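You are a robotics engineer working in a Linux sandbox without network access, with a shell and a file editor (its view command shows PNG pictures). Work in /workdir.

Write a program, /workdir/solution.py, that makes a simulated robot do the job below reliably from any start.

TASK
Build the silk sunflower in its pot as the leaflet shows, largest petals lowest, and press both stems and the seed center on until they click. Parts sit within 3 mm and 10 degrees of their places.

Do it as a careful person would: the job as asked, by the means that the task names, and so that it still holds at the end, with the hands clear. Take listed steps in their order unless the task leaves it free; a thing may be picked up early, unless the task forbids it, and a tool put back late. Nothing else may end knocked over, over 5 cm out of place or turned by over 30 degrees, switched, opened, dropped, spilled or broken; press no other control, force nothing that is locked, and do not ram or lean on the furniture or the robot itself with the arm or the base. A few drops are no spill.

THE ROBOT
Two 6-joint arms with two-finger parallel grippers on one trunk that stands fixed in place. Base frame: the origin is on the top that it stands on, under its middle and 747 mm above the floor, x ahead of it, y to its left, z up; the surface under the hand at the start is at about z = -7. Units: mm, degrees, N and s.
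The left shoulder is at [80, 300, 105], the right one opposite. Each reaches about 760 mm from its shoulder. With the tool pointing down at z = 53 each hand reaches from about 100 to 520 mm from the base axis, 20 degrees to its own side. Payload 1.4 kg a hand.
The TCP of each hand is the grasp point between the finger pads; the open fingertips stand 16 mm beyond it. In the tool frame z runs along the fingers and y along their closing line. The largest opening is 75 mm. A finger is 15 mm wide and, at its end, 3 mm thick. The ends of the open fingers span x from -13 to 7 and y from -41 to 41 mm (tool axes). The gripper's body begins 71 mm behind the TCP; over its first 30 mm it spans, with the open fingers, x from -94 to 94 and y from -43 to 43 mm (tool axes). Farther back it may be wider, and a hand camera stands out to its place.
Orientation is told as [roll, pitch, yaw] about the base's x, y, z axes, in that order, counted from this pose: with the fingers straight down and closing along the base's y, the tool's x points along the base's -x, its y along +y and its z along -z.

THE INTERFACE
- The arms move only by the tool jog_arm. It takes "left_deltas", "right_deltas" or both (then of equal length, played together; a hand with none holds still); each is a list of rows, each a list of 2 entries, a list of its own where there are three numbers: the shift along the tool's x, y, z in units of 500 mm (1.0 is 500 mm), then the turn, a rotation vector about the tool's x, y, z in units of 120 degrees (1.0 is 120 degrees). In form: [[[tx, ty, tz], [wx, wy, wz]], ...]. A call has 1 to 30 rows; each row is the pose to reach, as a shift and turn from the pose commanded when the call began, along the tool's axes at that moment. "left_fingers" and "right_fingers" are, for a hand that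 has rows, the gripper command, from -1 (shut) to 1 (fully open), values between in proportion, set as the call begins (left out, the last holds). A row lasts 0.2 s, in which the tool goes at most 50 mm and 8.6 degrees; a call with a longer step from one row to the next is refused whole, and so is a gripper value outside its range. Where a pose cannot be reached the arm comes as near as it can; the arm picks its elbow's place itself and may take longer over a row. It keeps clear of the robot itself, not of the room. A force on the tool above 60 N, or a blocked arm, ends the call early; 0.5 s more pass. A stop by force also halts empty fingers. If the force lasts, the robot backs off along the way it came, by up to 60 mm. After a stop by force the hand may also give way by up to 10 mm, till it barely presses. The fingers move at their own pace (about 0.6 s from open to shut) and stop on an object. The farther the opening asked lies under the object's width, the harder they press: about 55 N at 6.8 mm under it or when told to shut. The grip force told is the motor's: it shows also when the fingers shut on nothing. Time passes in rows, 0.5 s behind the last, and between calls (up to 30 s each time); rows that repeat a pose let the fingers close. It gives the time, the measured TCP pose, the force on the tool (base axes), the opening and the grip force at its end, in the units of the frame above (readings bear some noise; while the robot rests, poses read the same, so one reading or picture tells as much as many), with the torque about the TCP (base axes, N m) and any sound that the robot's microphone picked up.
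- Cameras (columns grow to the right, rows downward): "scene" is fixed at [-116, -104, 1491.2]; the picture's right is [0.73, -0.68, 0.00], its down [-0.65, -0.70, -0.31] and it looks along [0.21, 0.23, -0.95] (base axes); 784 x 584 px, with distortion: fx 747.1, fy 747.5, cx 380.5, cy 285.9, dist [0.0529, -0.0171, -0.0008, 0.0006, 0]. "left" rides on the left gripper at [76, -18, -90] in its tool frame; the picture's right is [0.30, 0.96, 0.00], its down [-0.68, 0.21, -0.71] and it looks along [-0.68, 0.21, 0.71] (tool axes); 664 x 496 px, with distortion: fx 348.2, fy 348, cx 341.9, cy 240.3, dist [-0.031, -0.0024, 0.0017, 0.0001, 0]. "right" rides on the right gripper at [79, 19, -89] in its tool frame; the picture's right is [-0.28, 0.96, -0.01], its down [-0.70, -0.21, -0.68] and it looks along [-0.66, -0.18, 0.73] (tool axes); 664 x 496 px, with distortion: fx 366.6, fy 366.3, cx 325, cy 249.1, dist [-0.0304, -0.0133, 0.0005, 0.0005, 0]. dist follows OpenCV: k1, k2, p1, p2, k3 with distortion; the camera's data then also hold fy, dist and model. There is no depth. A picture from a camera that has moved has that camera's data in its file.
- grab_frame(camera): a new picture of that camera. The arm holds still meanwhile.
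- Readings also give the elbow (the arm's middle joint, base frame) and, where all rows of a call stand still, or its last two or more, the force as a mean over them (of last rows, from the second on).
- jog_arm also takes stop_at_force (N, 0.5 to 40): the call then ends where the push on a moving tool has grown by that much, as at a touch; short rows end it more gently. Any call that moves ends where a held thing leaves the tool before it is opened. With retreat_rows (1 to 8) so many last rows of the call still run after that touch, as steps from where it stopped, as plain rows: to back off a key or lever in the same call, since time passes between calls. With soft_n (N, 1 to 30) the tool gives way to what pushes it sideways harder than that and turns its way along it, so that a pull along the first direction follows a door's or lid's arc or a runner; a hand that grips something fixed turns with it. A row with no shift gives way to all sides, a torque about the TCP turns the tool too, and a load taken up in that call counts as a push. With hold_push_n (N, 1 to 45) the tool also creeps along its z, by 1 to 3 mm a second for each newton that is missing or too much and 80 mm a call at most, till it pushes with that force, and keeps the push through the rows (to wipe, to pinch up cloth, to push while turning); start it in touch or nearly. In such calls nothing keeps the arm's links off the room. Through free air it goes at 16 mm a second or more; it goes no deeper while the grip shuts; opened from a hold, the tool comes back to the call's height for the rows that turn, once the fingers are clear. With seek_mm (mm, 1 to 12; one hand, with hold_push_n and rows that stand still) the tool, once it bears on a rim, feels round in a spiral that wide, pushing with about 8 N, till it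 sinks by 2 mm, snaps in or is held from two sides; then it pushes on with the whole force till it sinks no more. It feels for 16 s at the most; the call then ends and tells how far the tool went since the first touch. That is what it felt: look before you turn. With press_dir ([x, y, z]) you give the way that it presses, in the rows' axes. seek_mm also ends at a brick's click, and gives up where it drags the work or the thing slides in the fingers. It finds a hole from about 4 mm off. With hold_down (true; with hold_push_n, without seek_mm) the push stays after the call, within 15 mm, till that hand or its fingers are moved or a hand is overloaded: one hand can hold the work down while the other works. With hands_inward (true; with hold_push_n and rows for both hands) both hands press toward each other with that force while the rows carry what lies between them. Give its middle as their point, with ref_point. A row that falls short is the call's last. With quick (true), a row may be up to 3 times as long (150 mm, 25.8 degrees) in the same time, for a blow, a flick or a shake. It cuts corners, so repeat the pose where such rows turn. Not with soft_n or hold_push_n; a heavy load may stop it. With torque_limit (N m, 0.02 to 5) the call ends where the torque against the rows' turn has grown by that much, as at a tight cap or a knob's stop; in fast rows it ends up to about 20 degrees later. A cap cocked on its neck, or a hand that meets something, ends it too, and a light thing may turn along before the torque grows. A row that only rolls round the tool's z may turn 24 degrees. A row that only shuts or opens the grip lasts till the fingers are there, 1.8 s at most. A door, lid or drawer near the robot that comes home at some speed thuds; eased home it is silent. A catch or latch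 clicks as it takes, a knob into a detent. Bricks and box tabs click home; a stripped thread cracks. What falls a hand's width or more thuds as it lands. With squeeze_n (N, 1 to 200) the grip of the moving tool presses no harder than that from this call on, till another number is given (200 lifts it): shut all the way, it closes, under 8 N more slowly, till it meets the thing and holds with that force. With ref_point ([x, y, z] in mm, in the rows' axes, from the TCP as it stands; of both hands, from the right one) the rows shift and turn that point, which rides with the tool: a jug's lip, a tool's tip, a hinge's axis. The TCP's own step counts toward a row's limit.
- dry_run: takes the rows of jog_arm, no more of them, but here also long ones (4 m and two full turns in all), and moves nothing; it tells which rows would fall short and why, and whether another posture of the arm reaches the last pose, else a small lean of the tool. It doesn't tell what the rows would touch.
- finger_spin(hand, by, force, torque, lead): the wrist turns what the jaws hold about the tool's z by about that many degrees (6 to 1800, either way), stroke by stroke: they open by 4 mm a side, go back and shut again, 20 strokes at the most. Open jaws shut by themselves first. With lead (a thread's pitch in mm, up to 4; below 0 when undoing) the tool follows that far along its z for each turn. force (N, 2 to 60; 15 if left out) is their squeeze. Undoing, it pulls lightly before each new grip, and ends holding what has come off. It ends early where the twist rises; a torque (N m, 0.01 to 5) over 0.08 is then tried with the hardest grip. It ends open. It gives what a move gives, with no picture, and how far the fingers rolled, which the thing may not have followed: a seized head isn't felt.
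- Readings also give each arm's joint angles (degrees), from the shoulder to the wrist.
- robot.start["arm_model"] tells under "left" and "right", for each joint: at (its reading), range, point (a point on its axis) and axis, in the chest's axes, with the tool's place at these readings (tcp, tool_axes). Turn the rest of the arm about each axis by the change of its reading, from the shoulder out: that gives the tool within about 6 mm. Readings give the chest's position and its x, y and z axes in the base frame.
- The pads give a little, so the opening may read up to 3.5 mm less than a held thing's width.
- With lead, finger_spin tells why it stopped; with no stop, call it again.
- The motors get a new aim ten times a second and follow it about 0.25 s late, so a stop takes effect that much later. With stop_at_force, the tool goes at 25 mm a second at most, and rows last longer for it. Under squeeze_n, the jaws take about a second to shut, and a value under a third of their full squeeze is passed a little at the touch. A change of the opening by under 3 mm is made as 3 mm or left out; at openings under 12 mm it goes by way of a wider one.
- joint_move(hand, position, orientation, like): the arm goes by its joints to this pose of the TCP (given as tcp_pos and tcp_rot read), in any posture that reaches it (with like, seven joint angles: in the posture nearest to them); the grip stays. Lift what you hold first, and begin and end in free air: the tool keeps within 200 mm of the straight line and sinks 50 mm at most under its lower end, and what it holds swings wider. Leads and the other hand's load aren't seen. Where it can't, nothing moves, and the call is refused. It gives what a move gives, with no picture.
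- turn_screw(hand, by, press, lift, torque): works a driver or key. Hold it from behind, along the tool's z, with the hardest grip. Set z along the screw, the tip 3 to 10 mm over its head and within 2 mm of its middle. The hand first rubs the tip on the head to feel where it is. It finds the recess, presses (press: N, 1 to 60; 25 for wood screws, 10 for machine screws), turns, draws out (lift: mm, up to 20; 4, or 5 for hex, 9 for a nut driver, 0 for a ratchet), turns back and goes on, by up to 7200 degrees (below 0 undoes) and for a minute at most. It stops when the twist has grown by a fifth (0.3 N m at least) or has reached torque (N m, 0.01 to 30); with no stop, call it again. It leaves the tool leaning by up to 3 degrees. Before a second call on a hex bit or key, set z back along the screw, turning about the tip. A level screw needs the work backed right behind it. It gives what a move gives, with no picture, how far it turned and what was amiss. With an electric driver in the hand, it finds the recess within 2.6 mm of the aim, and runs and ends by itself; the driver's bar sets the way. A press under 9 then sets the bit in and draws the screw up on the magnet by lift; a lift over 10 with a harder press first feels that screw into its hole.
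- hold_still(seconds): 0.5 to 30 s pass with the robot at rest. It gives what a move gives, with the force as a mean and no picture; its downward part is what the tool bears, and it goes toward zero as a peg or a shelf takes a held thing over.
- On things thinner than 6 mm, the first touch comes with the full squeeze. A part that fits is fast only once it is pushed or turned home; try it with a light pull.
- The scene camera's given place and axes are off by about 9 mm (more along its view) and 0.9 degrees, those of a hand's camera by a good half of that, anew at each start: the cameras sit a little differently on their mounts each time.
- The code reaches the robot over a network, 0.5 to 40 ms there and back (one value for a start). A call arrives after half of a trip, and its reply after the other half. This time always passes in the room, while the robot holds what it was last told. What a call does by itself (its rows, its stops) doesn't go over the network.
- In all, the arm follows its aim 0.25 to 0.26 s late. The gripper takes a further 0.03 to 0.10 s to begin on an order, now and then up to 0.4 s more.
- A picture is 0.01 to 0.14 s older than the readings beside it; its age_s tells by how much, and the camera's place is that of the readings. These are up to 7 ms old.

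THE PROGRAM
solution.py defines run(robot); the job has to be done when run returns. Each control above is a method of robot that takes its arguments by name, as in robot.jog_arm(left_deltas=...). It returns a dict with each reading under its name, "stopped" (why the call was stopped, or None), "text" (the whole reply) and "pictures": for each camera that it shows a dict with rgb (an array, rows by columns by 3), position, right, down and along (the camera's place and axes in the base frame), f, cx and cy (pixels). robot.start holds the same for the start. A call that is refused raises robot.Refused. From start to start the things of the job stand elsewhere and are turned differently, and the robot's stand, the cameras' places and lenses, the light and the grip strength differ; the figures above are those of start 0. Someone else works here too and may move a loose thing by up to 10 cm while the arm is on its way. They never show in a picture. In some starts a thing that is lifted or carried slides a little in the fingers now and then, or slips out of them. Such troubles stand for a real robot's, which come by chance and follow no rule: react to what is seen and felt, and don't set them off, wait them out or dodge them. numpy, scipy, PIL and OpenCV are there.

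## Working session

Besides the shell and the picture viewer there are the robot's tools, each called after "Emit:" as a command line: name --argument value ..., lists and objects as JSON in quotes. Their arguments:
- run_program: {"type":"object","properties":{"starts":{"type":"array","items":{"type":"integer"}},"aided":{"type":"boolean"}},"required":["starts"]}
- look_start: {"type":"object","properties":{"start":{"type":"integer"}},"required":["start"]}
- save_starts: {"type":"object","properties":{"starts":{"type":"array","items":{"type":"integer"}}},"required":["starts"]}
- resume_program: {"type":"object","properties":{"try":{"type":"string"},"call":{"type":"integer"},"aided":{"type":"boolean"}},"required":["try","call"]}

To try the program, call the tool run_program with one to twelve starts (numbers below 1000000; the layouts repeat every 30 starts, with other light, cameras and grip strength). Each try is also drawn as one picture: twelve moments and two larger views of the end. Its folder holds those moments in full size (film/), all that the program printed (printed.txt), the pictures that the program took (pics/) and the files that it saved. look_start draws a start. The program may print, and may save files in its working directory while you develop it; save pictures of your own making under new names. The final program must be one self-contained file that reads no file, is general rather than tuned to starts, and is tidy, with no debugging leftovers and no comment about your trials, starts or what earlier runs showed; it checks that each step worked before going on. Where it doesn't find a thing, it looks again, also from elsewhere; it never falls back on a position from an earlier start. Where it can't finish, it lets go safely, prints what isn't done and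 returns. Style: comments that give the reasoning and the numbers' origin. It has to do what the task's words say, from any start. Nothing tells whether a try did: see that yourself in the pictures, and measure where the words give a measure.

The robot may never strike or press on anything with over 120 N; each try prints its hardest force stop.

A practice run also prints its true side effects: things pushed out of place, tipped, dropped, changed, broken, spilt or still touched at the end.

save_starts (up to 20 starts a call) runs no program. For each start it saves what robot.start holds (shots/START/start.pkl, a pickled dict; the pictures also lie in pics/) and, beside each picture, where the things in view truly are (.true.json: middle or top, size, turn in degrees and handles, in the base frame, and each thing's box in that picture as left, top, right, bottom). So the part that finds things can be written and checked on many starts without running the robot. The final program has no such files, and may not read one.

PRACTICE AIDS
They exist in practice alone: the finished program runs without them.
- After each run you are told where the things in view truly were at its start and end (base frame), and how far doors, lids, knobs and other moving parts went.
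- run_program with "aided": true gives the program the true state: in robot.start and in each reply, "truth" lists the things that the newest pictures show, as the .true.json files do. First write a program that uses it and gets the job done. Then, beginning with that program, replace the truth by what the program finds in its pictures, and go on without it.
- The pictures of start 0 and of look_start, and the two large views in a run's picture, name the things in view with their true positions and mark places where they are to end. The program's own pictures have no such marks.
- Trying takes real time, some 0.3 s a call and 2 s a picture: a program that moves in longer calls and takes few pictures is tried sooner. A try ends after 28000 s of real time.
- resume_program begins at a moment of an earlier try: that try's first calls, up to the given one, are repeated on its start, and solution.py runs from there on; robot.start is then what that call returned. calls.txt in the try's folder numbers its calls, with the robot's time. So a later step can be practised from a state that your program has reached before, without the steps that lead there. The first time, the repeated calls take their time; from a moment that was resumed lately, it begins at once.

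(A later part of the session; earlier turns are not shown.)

```bash
cd /workdir && tar czf bak/src_$(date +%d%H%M).tgz dev && wc -l dev/src/*.py && diff -r /tmp/src_before_shift dev/src
```

```text
    74 dev/src/10_math.py
    98 dev/src/20_kin.py
   152 dev/src/30_room.py
   250 dev/src/40_arm.py
    96 dev/src/50_view.py
   131 dev/src/60_calib.py
   192 dev/src/62_edges.py
   132 dev/src/64_parts.py
   122 dev/src/66_spot.py
    79 dev/src/70_rig.py
   156 dev/src/72_look.py
   222 dev/src/74_survey.py
   241 dev/src/80_pick.py
   383 dev/src/85_build.py
  2328 total
diff -r /tmp/src_before_shift/30_room.py dev/src/30_room.py
85c85
<     return (np.concatenate(middles, 1) - arm.foot) @ arm.tilt.T + arm.foot, np.concatenate(radii)
---
>     return arm.placed(np.concatenate(middles, 1)), np.concatenate(radii)
diff -r /tmp/src_before_shift/40_arm.py dev/src/40_arm.py
20c20
<         self.tilt = turn(FOOT_TILT)
---
>         self.tilt, self.shift = turn(FOOT_TILT), np.zeros(3)
56a57,59
>     def placed(self, points):
>         return (points - self.foot) @ self.tilt.T + self.foot + self.shift
> 
59c62
<         return (p - self.foot) @ self.tilt.T + self.foot, self.tilt @ R
---
>         return self.placed(p), self.tilt @ R
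79c82
<         q = inverse(self.side, (p - self.foot) @ self.tilt + self.foot, self.tilt.T @ R)
---
>         q = inverse(self.side, (p - self.foot - self.shift) @ self.tilt + self.foot, self.tilt.T @ R)
diff -r /tmp/src_before_shift/60_calib.py dev/src/60_calib.py
7c7
< SPREAD = np.array([0.7, 0.5, 0.5, 2.2, 1.2, 2.7] + [5.0] * 3 + [0.4] * 3 + [0.25] * 2 + [0.008, 0.02, 0.04])
---
> SPREAD = np.array([0.7, 0.5, 0.5, 2.2, 1.2, 2.7] + [5.0] * 3 + [0.4] * 3 + [0.25] * 2 + [0.008, 0.02, 0.04] + [15.0] * 3)
71c71
<             arm.sag = SAG + [0, *part[14:], 0, 0]
---
>             arm.sag, arm.shift = SAG + [0, *part[14:17], 0, 0], part[17:].copy()
```

```bash
cd /workdir && cat dev/src/10_math.py dev/src/20_kin.py dev/src/30_room.py dev/src/40_arm.py
```

```text
import re
from contextlib import suppress
from functools import cached_property, lru_cache

import cv2
import numpy as np
from scipy import ndimage
from scipy.spatial.transform import Rotation

UP = np.array([0.0, 0.0, 1.0])
TOOL_DOWN = np.diag([-1.0, 1.0, -1.0])  # tool axes at roll = pitch = yaw = 0


class Trouble(Exception):
    """A step did not work out; the message says what was seen or felt."""


class Cramped(Trouble):
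    """No posture or path keeps the wanted room."""


class Lost(Trouble):
    """Trying again would not help."""


def turn(degrees):
    """Rotation matrix (or matrices) of a rotation vector in degrees."""
    return Rotation.from_rotvec(np.radians(np.asarray(degrees, float))).as_matrix()


def turn_of(matrix):
    return np.degrees(Rotation.from_matrix(matrix).as_rotvec())


def unit(v):
    return v / np.maximum(np.linalg.norm(v, axis=-1, keepdims=True), 1e-9)


def norm(v):
    return np.linalg.norm(v, axis=-1)


def wrap(degrees):
    return (degrees + 180.0) % 360.0 - 180.0


def level(bearing):
    """Level unit vector(s) at a bearing in degrees."""
    a = np.radians(bearing)
    return np.stack([np.cos(a), np.sin(a), 0 * a], -1)


def bearing_of(v):
    return np.degrees(np.arctan2(v[..., 1], v[..., 0]))


def at_height(p, z):
    return np.array([p[0], p[1], z], float)


def tool_axes(yaw, lean):
    """Fingers swung from straight down toward the bearing `yaw`; the closing line stays level."""
    return turn(np.multiply.outer(yaw, UP)) @ turn(np.multiply.outer(lean, [0, -1, 0])) @ TOOL_DOWN


def angle_between(a, b):
    return np.degrees(np.arctan2(norm(np.cross(a, b)), a @ b))


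def swing(a, b):
    """The shortest turn that takes the direction a to b."""
    return turn(unit(np.cross(a, b)) * angle_between(a, b))


# ---------------------------------------------------------------------------------------------
# Arm geometry. Lengths and ranges are those of robot.start["arm_model"], turned to the posture
# with the upper arm upright and the tool pointing down. The left arm mirrors the right one.
# ---------------------------------------------------------------------------------------------
SIDES = {"left": 1.0, "right": -1.0}
REAL_JOINTS = [0, 1, 3, 4, 5, 6]  # the third of the seven readings is a dummy
UPRIGHT = np.array([0.0, 0.0, 90.0, 90.0, 90.0, 0.0])
# The elbow could open to 18 degrees, but an arm that straight is too unsteady to work with.
RANGES = np.array([[-148, 173], [-88, 118], [30, 175], [-88, 88], [2, 178], [-118, 118]], float)
LINKS = np.array([[0, 0, 64], [20, 0, 41], [0, 0, 264], [245, 0, 60], [0, 0, -74], [0, 0, 0]], float)
WRIST_TO_TCP = np.array([44.0, 0.0, 166.3])  # tool axes
STIFFNESS = np.array([80.0, 80, 80, 10, 10, 10])  # N m per radian, from the torque told against the lag


def foot_of(side):
    return np.array([60.0, 300.0 * side, 0.0])


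def chain(side, q):
    """Joint origins, joint axes, link frames and the tool pose for rows of joint angles."""
    q = np.atleast_2d(q)
    axes = np.array([[0, 0, -side], [0, 1, 0], [0, 1, 0], [0, 1, 0], [side, 0, 0], [0, 0, side]], float)
    p, R = np.tile(foot_of(side), (len(q), 1)), np.eye(3)[None]
    origins, frames = [], []
    for link, axis, angle in zip(LINKS, axes, (q - UPRIGHT).T):
        p = p + R @ link
        R = R @ turn(angle[:, None] * axis)
        origins.append(p)
        frames.append(R)
    origins, frames = np.stack(origins, 1), np.stack(frames, 1)
    R = R @ TOOL_DOWN
    return origins, np.einsum("nkij,kj->nki", frames, axes), frames, p + R @ WRIST_TO_TCP, R


def forward(side, q):
    p, R = chain(side, q)[3:]
    return (p[0], R[0]) if np.ndim(q) == 1 else (p, R)


def inverse(side, p, R):
    """Joint angles with the elbow up; NaN where out of reach. Axes 5 and 6 cross in the arm's plane."""
    wrist = p - R @ WRIST_TO_TCP - foot_of(side)
    heading = bearing_of(wrist)
    M = turn(np.multiply.outer(-heading, UP)) @ R @ TOOL_DOWN
    pitch, roll = np.arctan2(M[..., 0, 2], M[..., 2, 2]), np.arctan2(M[..., 1, 0], M[..., 1, 1])
    sideways = -np.arcsin(np.clip(M[..., 1, 2], -1, 1))
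    shoulder, upper, fore, drop = LINKS[0] + LINKS[1], LINKS[2, 2], LINKS[3], -LINKS[4, 2]
    out = norm(wrist[..., :2]) - shoulder[0] + drop * np.sin(pitch)
    high = wrist[..., 2] - shoulder[2] + drop * np.cos(pitch)
    span = np.hypot(out, high)
    cosine = (upper ** 2 + span ** 2 - fore @ fore) / (2 * upper * span)
    lift = np.arctan2(out, high) - np.arccos(np.where(np.abs(cosine) <= 1, cosine, np.nan))
    slope = np.arctan2(fore[2], fore[0]) - np.arctan2(high - upper * np.cos(lift), out - upper * np.sin(lift))
    angles = [-side * np.radians(heading), lift, slope - lift, pitch - slope, side * sideways, side * roll]
    return UPRIGHT + np.degrees(np.stack(angles, -1))


def joint_room(q):
    """Degrees left to the nearest joint stop; below zero where the posture is out of reach."""
    return np.nan_to_num(np.minimum(q - RANGES[:, 0], RANGES[:, 1] - q).min(-1), nan=-999.0)


def jacobian(side, q):
    """Shift of the TCP (mm) and turn of the tool (degrees) for one degree of each joint."""
    origins, axes, _, p, _ = chain(side, q)
    return np.vstack([np.radians(np.cross(axes[0], p[0] - origins[0])).T, axes[0].T])


def push_offsets(side, q, spot, push):
    """How far (degrees) the motors must aim past q for the tool point `spot` to push down (N).

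    A hard push slants by up to 6 degrees away from the wrist, which spares that soft joint; its
    line still ends well inside the pot's foot.
    """
    origins, axes, _, p, R = chain(side, q)
    levers = ((p + (R @ spot[..., None])[..., 0])[:, None] - origins) / 1000
    away = levers[:, 3:4] * [1, 1, 0]
    force = 0.18 * max(push - 20, 0) * away / np.maximum(norm(away), 0.05)[..., None] - push * UP
    return np.degrees((np.cross(levers, force) * axes).sum(2) / STIFFNESS).reshape(np.shape(q))


def steady(side, q, spare=0.0):
    """Whether the arm's weight holds the shoulder to its usual side of the play; else it is off by 2 to 3 mm."""
    return gravity_torque(side, q)[..., 1] > 0.3 + spare


def gravity_torque(side, q):
    """Torque of the arm's own weight at each joint (N m), from rough link masses."""
    origins, axes, _, _, R = chain(side, q)
    masses = [(1.4, 1, origins[:, 1:3].mean(1)), (1.0, 2, origins[:, 2:4].mean(1)),
              (0.5, 3, origins[:, 4]), (0.9, 5, origins[:, 4] + R @ [5.0, 0.0, 70.0])]
    torque = np.zeros(origins.shape[:2])
    for kg, last, middle in masses:
        moment = np.cross((middle[:, None] - origins) / 1000, -9.8 * kg * UP)
        torque[:, :last + 1] += (moment * axes).sum(2)[:, :last + 1]
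    return torque if np.ndim(q) > 1 else torque[0]


# ---------------------------------------------------------------------------------------------
# Keeping clear: the arm is a set of balls, everything else a few simple solids.
# ---------------------------------------------------------------------------------------------
class Post:
    """An upright cylinder."""

    def __init__(self, place, radius, low, high):
        self.place, self.radius, self.low, self.high = np.array(place[:2], float), radius, low, high

    def distance(self, points):
        out = norm(points[..., :2] - self.place) - self.radius
        over = np.maximum(points[..., 2] - self.high, self.low - points[..., 2])
        return np.hypot(np.maximum(out, 0), np.maximum(over, 0)) + np.minimum(np.maximum(out, over), 0)


class Box:
    def __init__(self, middle, axes, half):
        self.middle, self.axes, self.half = np.array(middle, float), axes, np.array(half, float)

    def distance(self, points):
        out = np.abs((points - self.middle) @ self.axes) - self.half
        return norm(np.maximum(out, 0)) + np.minimum(out.max(-1), 0)


class Balls:
    def __init__(self, middles, radii):
        self.middles, self.radii = middles, radii

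    def distance(self, points):
        square = (points ** 2).sum(-1)[..., None] - 2 * points @ self.middles.T + (self.middles ** 2).sum(1)
        return (np.sqrt(np.maximum(square, 0)) - self.radii).min(-1)


class Plane:
    """Everything behind a plane whose normal points to the free side."""

    def __init__(self, normal, offset):
        self.normal, self.offset = np.array(normal, float), offset

    def distance(self, points):
        return points @ self.normal - self.offset


def distance_to(solids, points):
    return np.min([solid.distance(points) for solid in solids], 0)


# The robot's own fixed parts: the mast between the arms, the arms' feet and foot plates.
STAND = ([Post([0, 0], 62, -20, 130), Post([-15, 0], 50, 130, 900)]
         + [Post(foot_of(side), 48, -20, 135) for side in SIDES.values()]
         + [Box(foot_of(side) + [0, 0, 8], np.eye(3), [38, 102, 16]) for side in SIDES.values()])

# The robot's own guard stops an arm about 2 cm before the feet, the plates and the upper mast.
GUARD = ([Post([-15, 0], 72, 220, 900)] + [Post(foot_of(side), 68, -20, 152) for side in SIDES.values()]
         + [Box(foot_of(side) + [0, 0, 8], np.eye(3), [56, 120, 34]) for side in SIDES.values()])

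# Rows of x, y, z, radius in the tool frame, read off pictures of one hand taken by the other.
# A finger's y counts outward from its pad. The fingertips have to come close to things, so their
# balls are SAFE_GAP smaller than they are.
SAFE_GAP = 7.0
FINGER_BALLS = np.array([[0, 1.5, 11, -3], [-2, 2, 4, 0], [-5, 3, -5, 3], [-10, 5, -18, 10], [-3, 9, -33, 12],
                         [-28, 8, -30, 13], [-4, 15, -54, 17], [-32, 13, -52, 18], [-60, 12, -56, 17],
                         [-88, 10, -58, 14]], float)
BODY_BALLS = np.array([[x, y, -78, 20] for x in (-10, -44, -80) for y in (-28, 0, 28)]
                      + [[-44, 0, z, 33] for z in (-105, -135, -165)]
                      + [[x, 0, -118 + x / 10, 12] for x in (0, 25, 50)], float)
CAMERA_BALL = np.array([5.0, 0.0, -16.0, 19.0])  # the housing, from the told place of the lens


def hand_balls(opening, camera):
    fingers = [(FINGER_BALLS + [0, opening / 2, 0, 0]) * [1, sign, 1, 1] for sign in (1, -1)]
    return np.vstack([CAMERA_BALL + [*camera, 0], *fingers, BODY_BALLS])


def arm_balls(arm, q, hand):
    """Middles (postures, balls, 3) and radii: the hand's balls, then wrist, forearm and upper arm."""
    origins, _, frames, p, R = chain(arm.side, q)
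    middles = [p[:, None] + hand[:, :3] @ R.transpose(0, 2, 1),
               (origins[:, 4] + frames[:, 3] @ [65.0, 0, 0])[:, None], origins[:, 3:4]]
    radii = [hand[:, 3], [40, 45]]
    for start, end, first, radius in ((2, 3, 0.0, 42.0), (1, 2, 0.5, 32.0)):
        share = np.linspace(first, 0.85, 5)[:, None]
        middles.append(origins[:, start, None] * (1 - share) + origins[:, end, None] * share)
        radii.append(np.full(5, radius))
    return arm.placed(np.concatenate(middles, 1)), np.concatenate(radii)


def clearance(arm, q, hand, solids=()):
    """Least gap (mm) for each posture: to the arm itself, to the robot's guard and to the solids."""
    middles, radii = arm_balls(arm, q, hand)
    count = len(hand)
    own = norm(middles[:, :count, None] - middles[:, None, -5:]) - radii[:count, None] - radii[-5:]
    guard = np.minimum((distance_to(GUARD, middles[:, :-5]) - radii[:-5]).min(1),
                       Post(arm.foot, 85, 60, 170).distance(middles[:, 0]) - radii[0])  # camera and shoulder
    guard = 2 * (guard - arm.shyness) - SAFE_GAP  # it is a margin itself, so half of any more will do
    return np.min([own.min((1, 2)), guard] + [(solid.distance(middles) - radii).min(1) for solid in solids], 0)


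# How far (mm) the hand moves for one degree of each joint, roughly; spaces the checks on a path.
JOINT_STRIDE = np.array([7.0, 7.0, 6.5, 4.0, 3.0, 2.0])


def between(a, b, stride):
    count = int(norm((b - a) * JOINT_STRIDE) / stride) + 2
    return a + np.linspace(0, 1, count)[:, None] * (b - a)


def find_path(start, goal, gap_at, margin, rng):
    """Joint waypoints, if any, that keep `margin`; near an end that has less, as much as that end has."""
    ends = np.array([start, goal])
    end_gaps = np.minimum(gap_at(ends), margin) - 2

    def free(a, b):
        q = between(a, b, 12)
        away = np.maximum(norm((q[:, None] - ends) * JOINT_STRIDE) - 25, 0)
        return bool(np.all(gap_at(q) >= np.minimum((end_gaps + 0.15 * away).min(1), margin)))

    if free(start, goal):
        return [goal]
    low = np.maximum(np.minimum(start, goal) - [25, 45, 45, 40, 10, 10], RANGES[:, 0] + 6)
    high = np.minimum(np.maximum(start, goal) + [25, 10, 25, 25, 10, 10], RANGES[:, 1] - 6)
    trees = [[[start]], [[goal]]]  # each node is kept as its way from the root
    for attempt in range(1500):
        grown, other = trees[attempt % 2], trees[1 - attempt % 2]
        aim = rng.uniform(low, high)
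        way = min(grown, key=lambda w: norm((w[-1] - aim) * JOINT_STRIDE))
        step = aim - way[-1]
        node = way[-1] + step * min(1.0, rng.uniform(40, 250) / norm(step * JOINT_STRIDE))
        if not upright_enough(node) or not free(way[-1], node):
            continue
        grown.append(way + [node])
        for meet in sorted(other, key=lambda w: norm((w[-1] - node) * JOINT_STRIDE))[:2]:
            if free(node, meet[-1]):
                path = way + [node] + meet[::-1]
                return straighten(path[::-1] if attempt % 2 else path, free)
    return []


def upright_enough(q):
    """The fingers point down or ahead, and the wrist stays in front of the arm's foot."""
    pitch = 180 - q[..., 1:4].sum(-1)
    return (pitch > -15) & (pitch < 70) & (chain(1.0, q * [0, 1, 1, 1, 1, 1])[0][:, 4, 0] > 120)


def straighten(path, free):
    out, here = [], 0
    while here < len(path) - 1:
        here = next(k for k in range(len(path) - 1, here, -1) if k == here + 1 or free(path[here], path[k]))
        out.append(path[here])
    return out


# ---------------------------------------------------------------------------------------------
# One arm: what its readings mean, and how to bring it somewhere.
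# ---------------------------------------------------------------------------------------------
# A link lies at its motor's reading plus an offset (new at each start), a sag under the arm's
# weight and half the gear play behind the last motion. These numbers come from camera fits.
SAG = np.array([0.0, 0.046, 0.055, 0.29, 0.87, 1.0])  # degrees per N m
PLAY = np.array([0.135, 0.015, 0.0, 0.0, 0.06, 0.035])  # degrees; weight holds joints 2 to 4 to one side
FOOT_TILT = np.array([0.0, -1.05, 0.0])  # the first joint's axis leans back against the table
FULL_OPENING = 75.0
ROW_MM, ROW_DEGREES = 32.0, 7.0  # well under the limits of 50 mm and 8.6 degrees
# Friction alone leaves a joint up to 1.3 degrees behind its command; these lags are pushes of 3 to 10 N.
TOUCH_LAG, RUB_LAG, MOST_LAG = 1.8, 2.4, 3.2


class Arm:
    def __init__(self, rig, name):
        self.rig, self.name, self.side = rig, name, SIDES[name]
        self.foot = foot_of(self.side)
        self.offset, self.sag, self.play = np.zeros(6), SAG.copy(), np.zeros(6)
        self.tilt, self.shift = turn(FOOT_TILT), np.zeros(3)
        self.reading = None
        self.opening = FULL_OPENING  # as last ordered
        self.held = None  # a Thing in the tool frame
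        self.source = None  # the held thing as it lay on the table
        self.tries = 0  # to put the held thing on the flower
        self.way_out = None  # the height to which the hand has to rise straight before it travels
        self.shyness = 0.0  # more room (mm) for the robot's guard once that has stopped the arm, less in a fix
        self.favour = 1.0  # falls as this arm fails with the present part, so that the other one gets its turn
        self.trips = 1  # free moves since the command was last taken from the readings
        self.note(rig.robot.start)
        self.command = p, R = forward(self.side, self.reading)
        picture = rig.robot.start["pictures"][name]
        self.told_mount = R.T @ (picture["position"] - p), R.T @ camera_axes(picture)
        self.mount = self.told_mount
        self.rest = self.reading  # where it waits while the other arm works

    def note(self, reply):
        """Merge the rounded pose and joint readings, and follow the play in the gears."""
        name = self.name
        q = np.array(reply[name + "_joint angles"], float)[REAL_JOINTS]
        p, R = forward(self.side, q)
        told = Rotation.from_euler("xyz", reply[name + "_tcp_rot"], degrees=True).as_matrix() @ TOOL_DOWN
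        misfit = np.r_[reply[name + "_tcp_pos"] - p, turn_of(told @ R.T), np.zeros(6)]
        q = q + np.linalg.lstsq(np.vstack([jacobian(self.side, q), np.eye(6)]), misfit, rcond=None)[0]
        if self.reading is not None:
            self.play = np.clip(self.play - (q - self.reading), -PLAY, PLAY)
        self.reading = q
        self.force = np.array(reply.get(name + "_mean force", reply[name + "_force"]), float)
        self.width = float(reply[name + "_gripper_width"])

    def true_joints(self, reading, play=0.0):
        return reading + self.offset + self.sag * gravity_torque(self.side, reading) + play

    def reading_for(self, q):
        return 2 * q - self.true_joints(q)

    def placed(self, points):
        return (points - self.foot) @ self.tilt.T + self.foot + self.shift

    def pose_at(self, q):
        p, R = forward(self.side, q)
        return self.placed(p), self.tilt @ R

    @property
    def q(self):
        return self.true_joints(self.reading, self.play)

    @property
    def pose(self):
        return self.pose_at(self.q)

    @property
    def lag(self):
        return inverse(self.side, *self.command) - self.reading

    def point(self, spot):
        p, R = self.pose
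        return p + R @ spot

    def solve(self, p, R):
        """True joint angles for tool poses, and the degrees that the motors have left to a stop."""
        q = inverse(self.side, (p - self.foot - self.shift) @ self.tilt + self.foot, self.tilt.T @ R)
        q = np.where(np.isnan(q), -360.0, q)
        return q, joint_room(self.reading_for(q))

    def reach(self, p, R):
        q, room = self.solve(p, R)
        if np.min(room) < 0.3:
            raise Trouble("a pose is out of the %s arm's reach" % self.name)
        return q

    def heading(self, point):
        return bearing_of(point - self.foot)

    def load(self):
        return np.zeros((0, 4)) if self.held is None else self.held.balls()

    def hand(self, opening=0.0):
        return np.vstack([hand_balls(max(self.width, self.opening, opening), self.told_mount[0]), self.load()])

    def balls(self, q):
        middles, radii = arm_balls(self, q, self.hand())
        return middles[0], radii

    def gaps(self, q, hand, without=()):
        return clearance(self, q, hand, self.rig.solids(self, without) + self.rig.bounds(without))

    def choose_rest(self):
        """High up, as far to its own side and as little ahead as the room allows."""
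        headings, out = (a.ravel() for a in np.meshgrid(self.side * np.arange(-20.0, 81, 10), [215, 270, 330, 390]))
        q = inverse(self.side, self.foot + out[:, None] * level(headings) + 320 * UP, tool_axes(headings, 45.0))
        hand = self.hand(FULL_OPENING)
        middles, radii = arm_balls(self, q, hand)
        aside, ahead = (self.side * middles[..., 1] - radii).min(1), (middles[..., 0] + radii).max(1)
        gaps = clearance(self, q, hand, [*self.rig.fixed.values(), *self.rig.bounds()])
        self.rest = q[np.argmax(20 * np.minimum(gaps, 50) + np.minimum(aside, 250) - 0.3 * ahead)]

    def send(self, poses, opening=None, **options):
        """Command tool poses as the motors read them, 30 rows at most."""
        p0, R0 = self.command
        rows = [[(R0.T @ (p - p0) / 500).tolist(), (turn_of(R0.T @ R) / 120).tolist()] for p, R in poses]
        if opening is not None:
            self.opening = min(opening, FULL_OPENING)
            options[self.name + "_fingers"] = 2 * self.opening / FULL_OPENING - 1
        try:
            reply = self.rig.note(self.rig.robot.jog_arm(**{self.name + "_deltas": rows}, **options))
        except self.rig.robot.Refused as refusal:
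            raise Trouble("a move was refused (%s)" % refusal) from refusal
        if reply["stopped"] or "out of reach" in reply["text"]:
            # After a stop the command is the measured pose. Else it lies within the row that fell
            # short, which for a short row tells more than the readings do.
            way, row = [self.command, *poses], int((re.findall(r"row (\d+)", reply["text"]) or [1])[0])
            short = not reply["stopped"] and norm(way[row][0] - way[row - 1][0]) < 8
            self.command = way[row - 1] if short else forward(self.side, self.reading)
            self.trips = 1
            self.shyness += 6.0 * ("would meet" in reply["text"])
            raise Trouble("the %s arm fell short (%s)" % (self.name, reply["stopped"] or "out of reach"))
        self.command = poses[-1]
        # A joint that turned back within the call has its play on the side of its last long stretch.
        joints = inverse(self.side, *map(np.array, zip(*poses)))
        for q in joints:
            self.play = np.where(np.abs(joints[-1] - q) > 1.5, PLAY * np.sign(q - joints[-1]), self.play)

    def drive(self, corners, speed=1.0, opening=None):
        """Go through motor postures, easing in and out, and come to rest."""
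        corners = [inverse(self.side, *self.command), *corners]
        fine = np.vstack([between(a, b, 3) for a, b in zip(corners, corners[1:])])
        p, R = forward(self.side, fine)
        turned = norm(turn_of(R[1:] @ R[:-1].transpose(0, 2, 1)))
        effort = np.r_[0, np.cumsum(np.maximum(norm(np.diff(p, axis=0)) / ROW_MM, turned / ROW_DEGREES))] / speed
        pace = np.r_[0.35, 0.8, np.ones(max(int(np.ceil(effort[-1] - 2.15)), 0)), 0.75, 0.25, 0.0]
        marks = np.cumsum(pace) / pace.sum() * effort[-1]
        poses = list(zip(*forward(self.side, np.stack([np.interp(marks, effort, joint) for joint in fine.T], 1))))
        for first in range(0, len(poses), 30):
            self.send(poses[first:first + 30], opening if first == 0 else None)

    def travel(self, q, opening=None, margin=25.0):
        """Go to a true posture round whatever is in the way."""
        self.withdraw()
        hand = self.hand(opening or 0.0)
        for gap in (margin, 16.0, 10.0):
            path = find_path(self.q, q, lambda x: self.gaps(x, hand), gap, self.rig.rng)
            if path:
                break
        else:
            raise Cramped("no clear way for the %s arm" % self.name)
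        self.drive([self.reading_for(q) for q in path], 1.0 if self.held is None else 0.7, opening)
        # Friction leaves the tool to either side of its command, so over many free moves the
        # readings also tell where the command lies.
        self.trips += 1
        lag = np.clip(self.lag, -TOUCH_LAG, TOUCH_LAG)
        self.command = forward(self.side, self.reading + lag * min(1 - 1 / self.trips, 0.9))

    def approach(self, p, R, opening=None):
        """Go to a pose from which the hand will work straight down."""
        self.travel(self.reach(p, R), opening)
        self.way_out = p[2]

    def withdraw(self):
        way_out, self.way_out = self.way_out, None
        if way_out is not None:
            p, R = self.pose
            heights = np.linspace(p[2], max(way_out, p[2]), 12)
            room = self.solve(p + (heights - p[2])[:, None] * UP, np.tile(R, (12, 1, 1)))[1]
            top = heights[max(np.cumprod(room > 0.5).sum() - 1, 0)]
            if top > p[2] + 3:
                self.line(at_height(p, top), R)

    def line(self, p, R=None, speed=0.4, opening=None):
        """Go straight to a true tool pose."""
        p0, R0 = self.pose
        turning = np.zeros(3) if R is None else turn_of(R @ R0.T)
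        shares = np.linspace(0, 1, int(max(norm(p - p0) / 10, norm(turning) / 5)) + 2)[1:, None]
        self.drive(self.reading_for(self.reach(p0 + shares * (p - p0), turn(shares * turning) @ R0)), speed, opening)

    def nudge(self, shift):
        """Shift the command a little; False if the arm is under strain or the motors may not aim there."""
        p, R = self.pose_at(self.true_joints(inverse(self.side, *self.command)))
        with suppress(Trouble):
            self.send([forward(self.side, self.reading_for(self.reach(p + shift, R)))])
            return np.abs(self.lag).max() < MOST_LAG
        return False

    def steer(self, error):
        """A sideways correction that does not overshoot even if just one joint comes unstuck."""
        J = jacobian(self.side, self.q)
        alone = norm(J[:2].T) * np.abs(np.linalg.solve(J, np.r_[unit(error[:2]), 0, 0, 0, 0]))
        return error[:2] * 0.85 / max(alone.max(), 1.2)

    def centre(self, spot, goal, within=0.45):
        """Bring the tool point `spot` over the goal. The joints stick and slip, so it takes tries."""
        for attempt in range(14):
            error = goal - self.point(spot)
            there = norm(error[:2]) < within + 0.03 * attempt and abs(error[2]) < 2.0 + 0.1 * attempt
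            if there or not self.nudge(np.r_[self.steer(error), np.clip(0.4 * error[2], -3, 3)]):
                return

    def creep(self, spot, goal, step=2.0, slack=0.0, limit=TOUCH_LAG):
        """Move `spot` straight down or up to the goal, steering by the readings; False if it is held up.

        Errors under `slack` are let be: once a part is on its peg, the peg knows better.
        """
        way = np.sign(goal[2] - self.point(spot)[2])
        for _ in range(int(abs(goal[2] - self.point(spot)[2]) / step) + 25):
            error = goal - self.point(spot)
            if way * error[2] < 0.6:
                return True
            bearing = self.lag * np.sign(push_offsets(self.side, self.q, spot, 1.0))
            aside = self.steer(error) * max(1 - slack / max(norm(error[:2]), 1e-6), 0)
            shift = np.r_[np.clip(aside, -2, 2), way * np.clip(0.6 * way * error[2], 0.8, step)]
            if way < 0 and bearing.max() > limit or not self.nudge(shift):
                break
        return False

    def relax(self):
        """Take the push off: command the place where the tool is."""
        with suppress(Trouble):
            self.drive([self.reading], 0.4)

    def fingers(self, opening, squeeze=None):
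        """Give the fingers time to get there, even if the robot ends a call early."""
        for _ in range(3):
            with suppress(Trouble):
                self.send([self.command] * 7, opening, **({} if squeeze is None else {"squeeze_n": squeeze}))
                return

    def look(self):
        return View(self.rig.picture(self.name), self)
```

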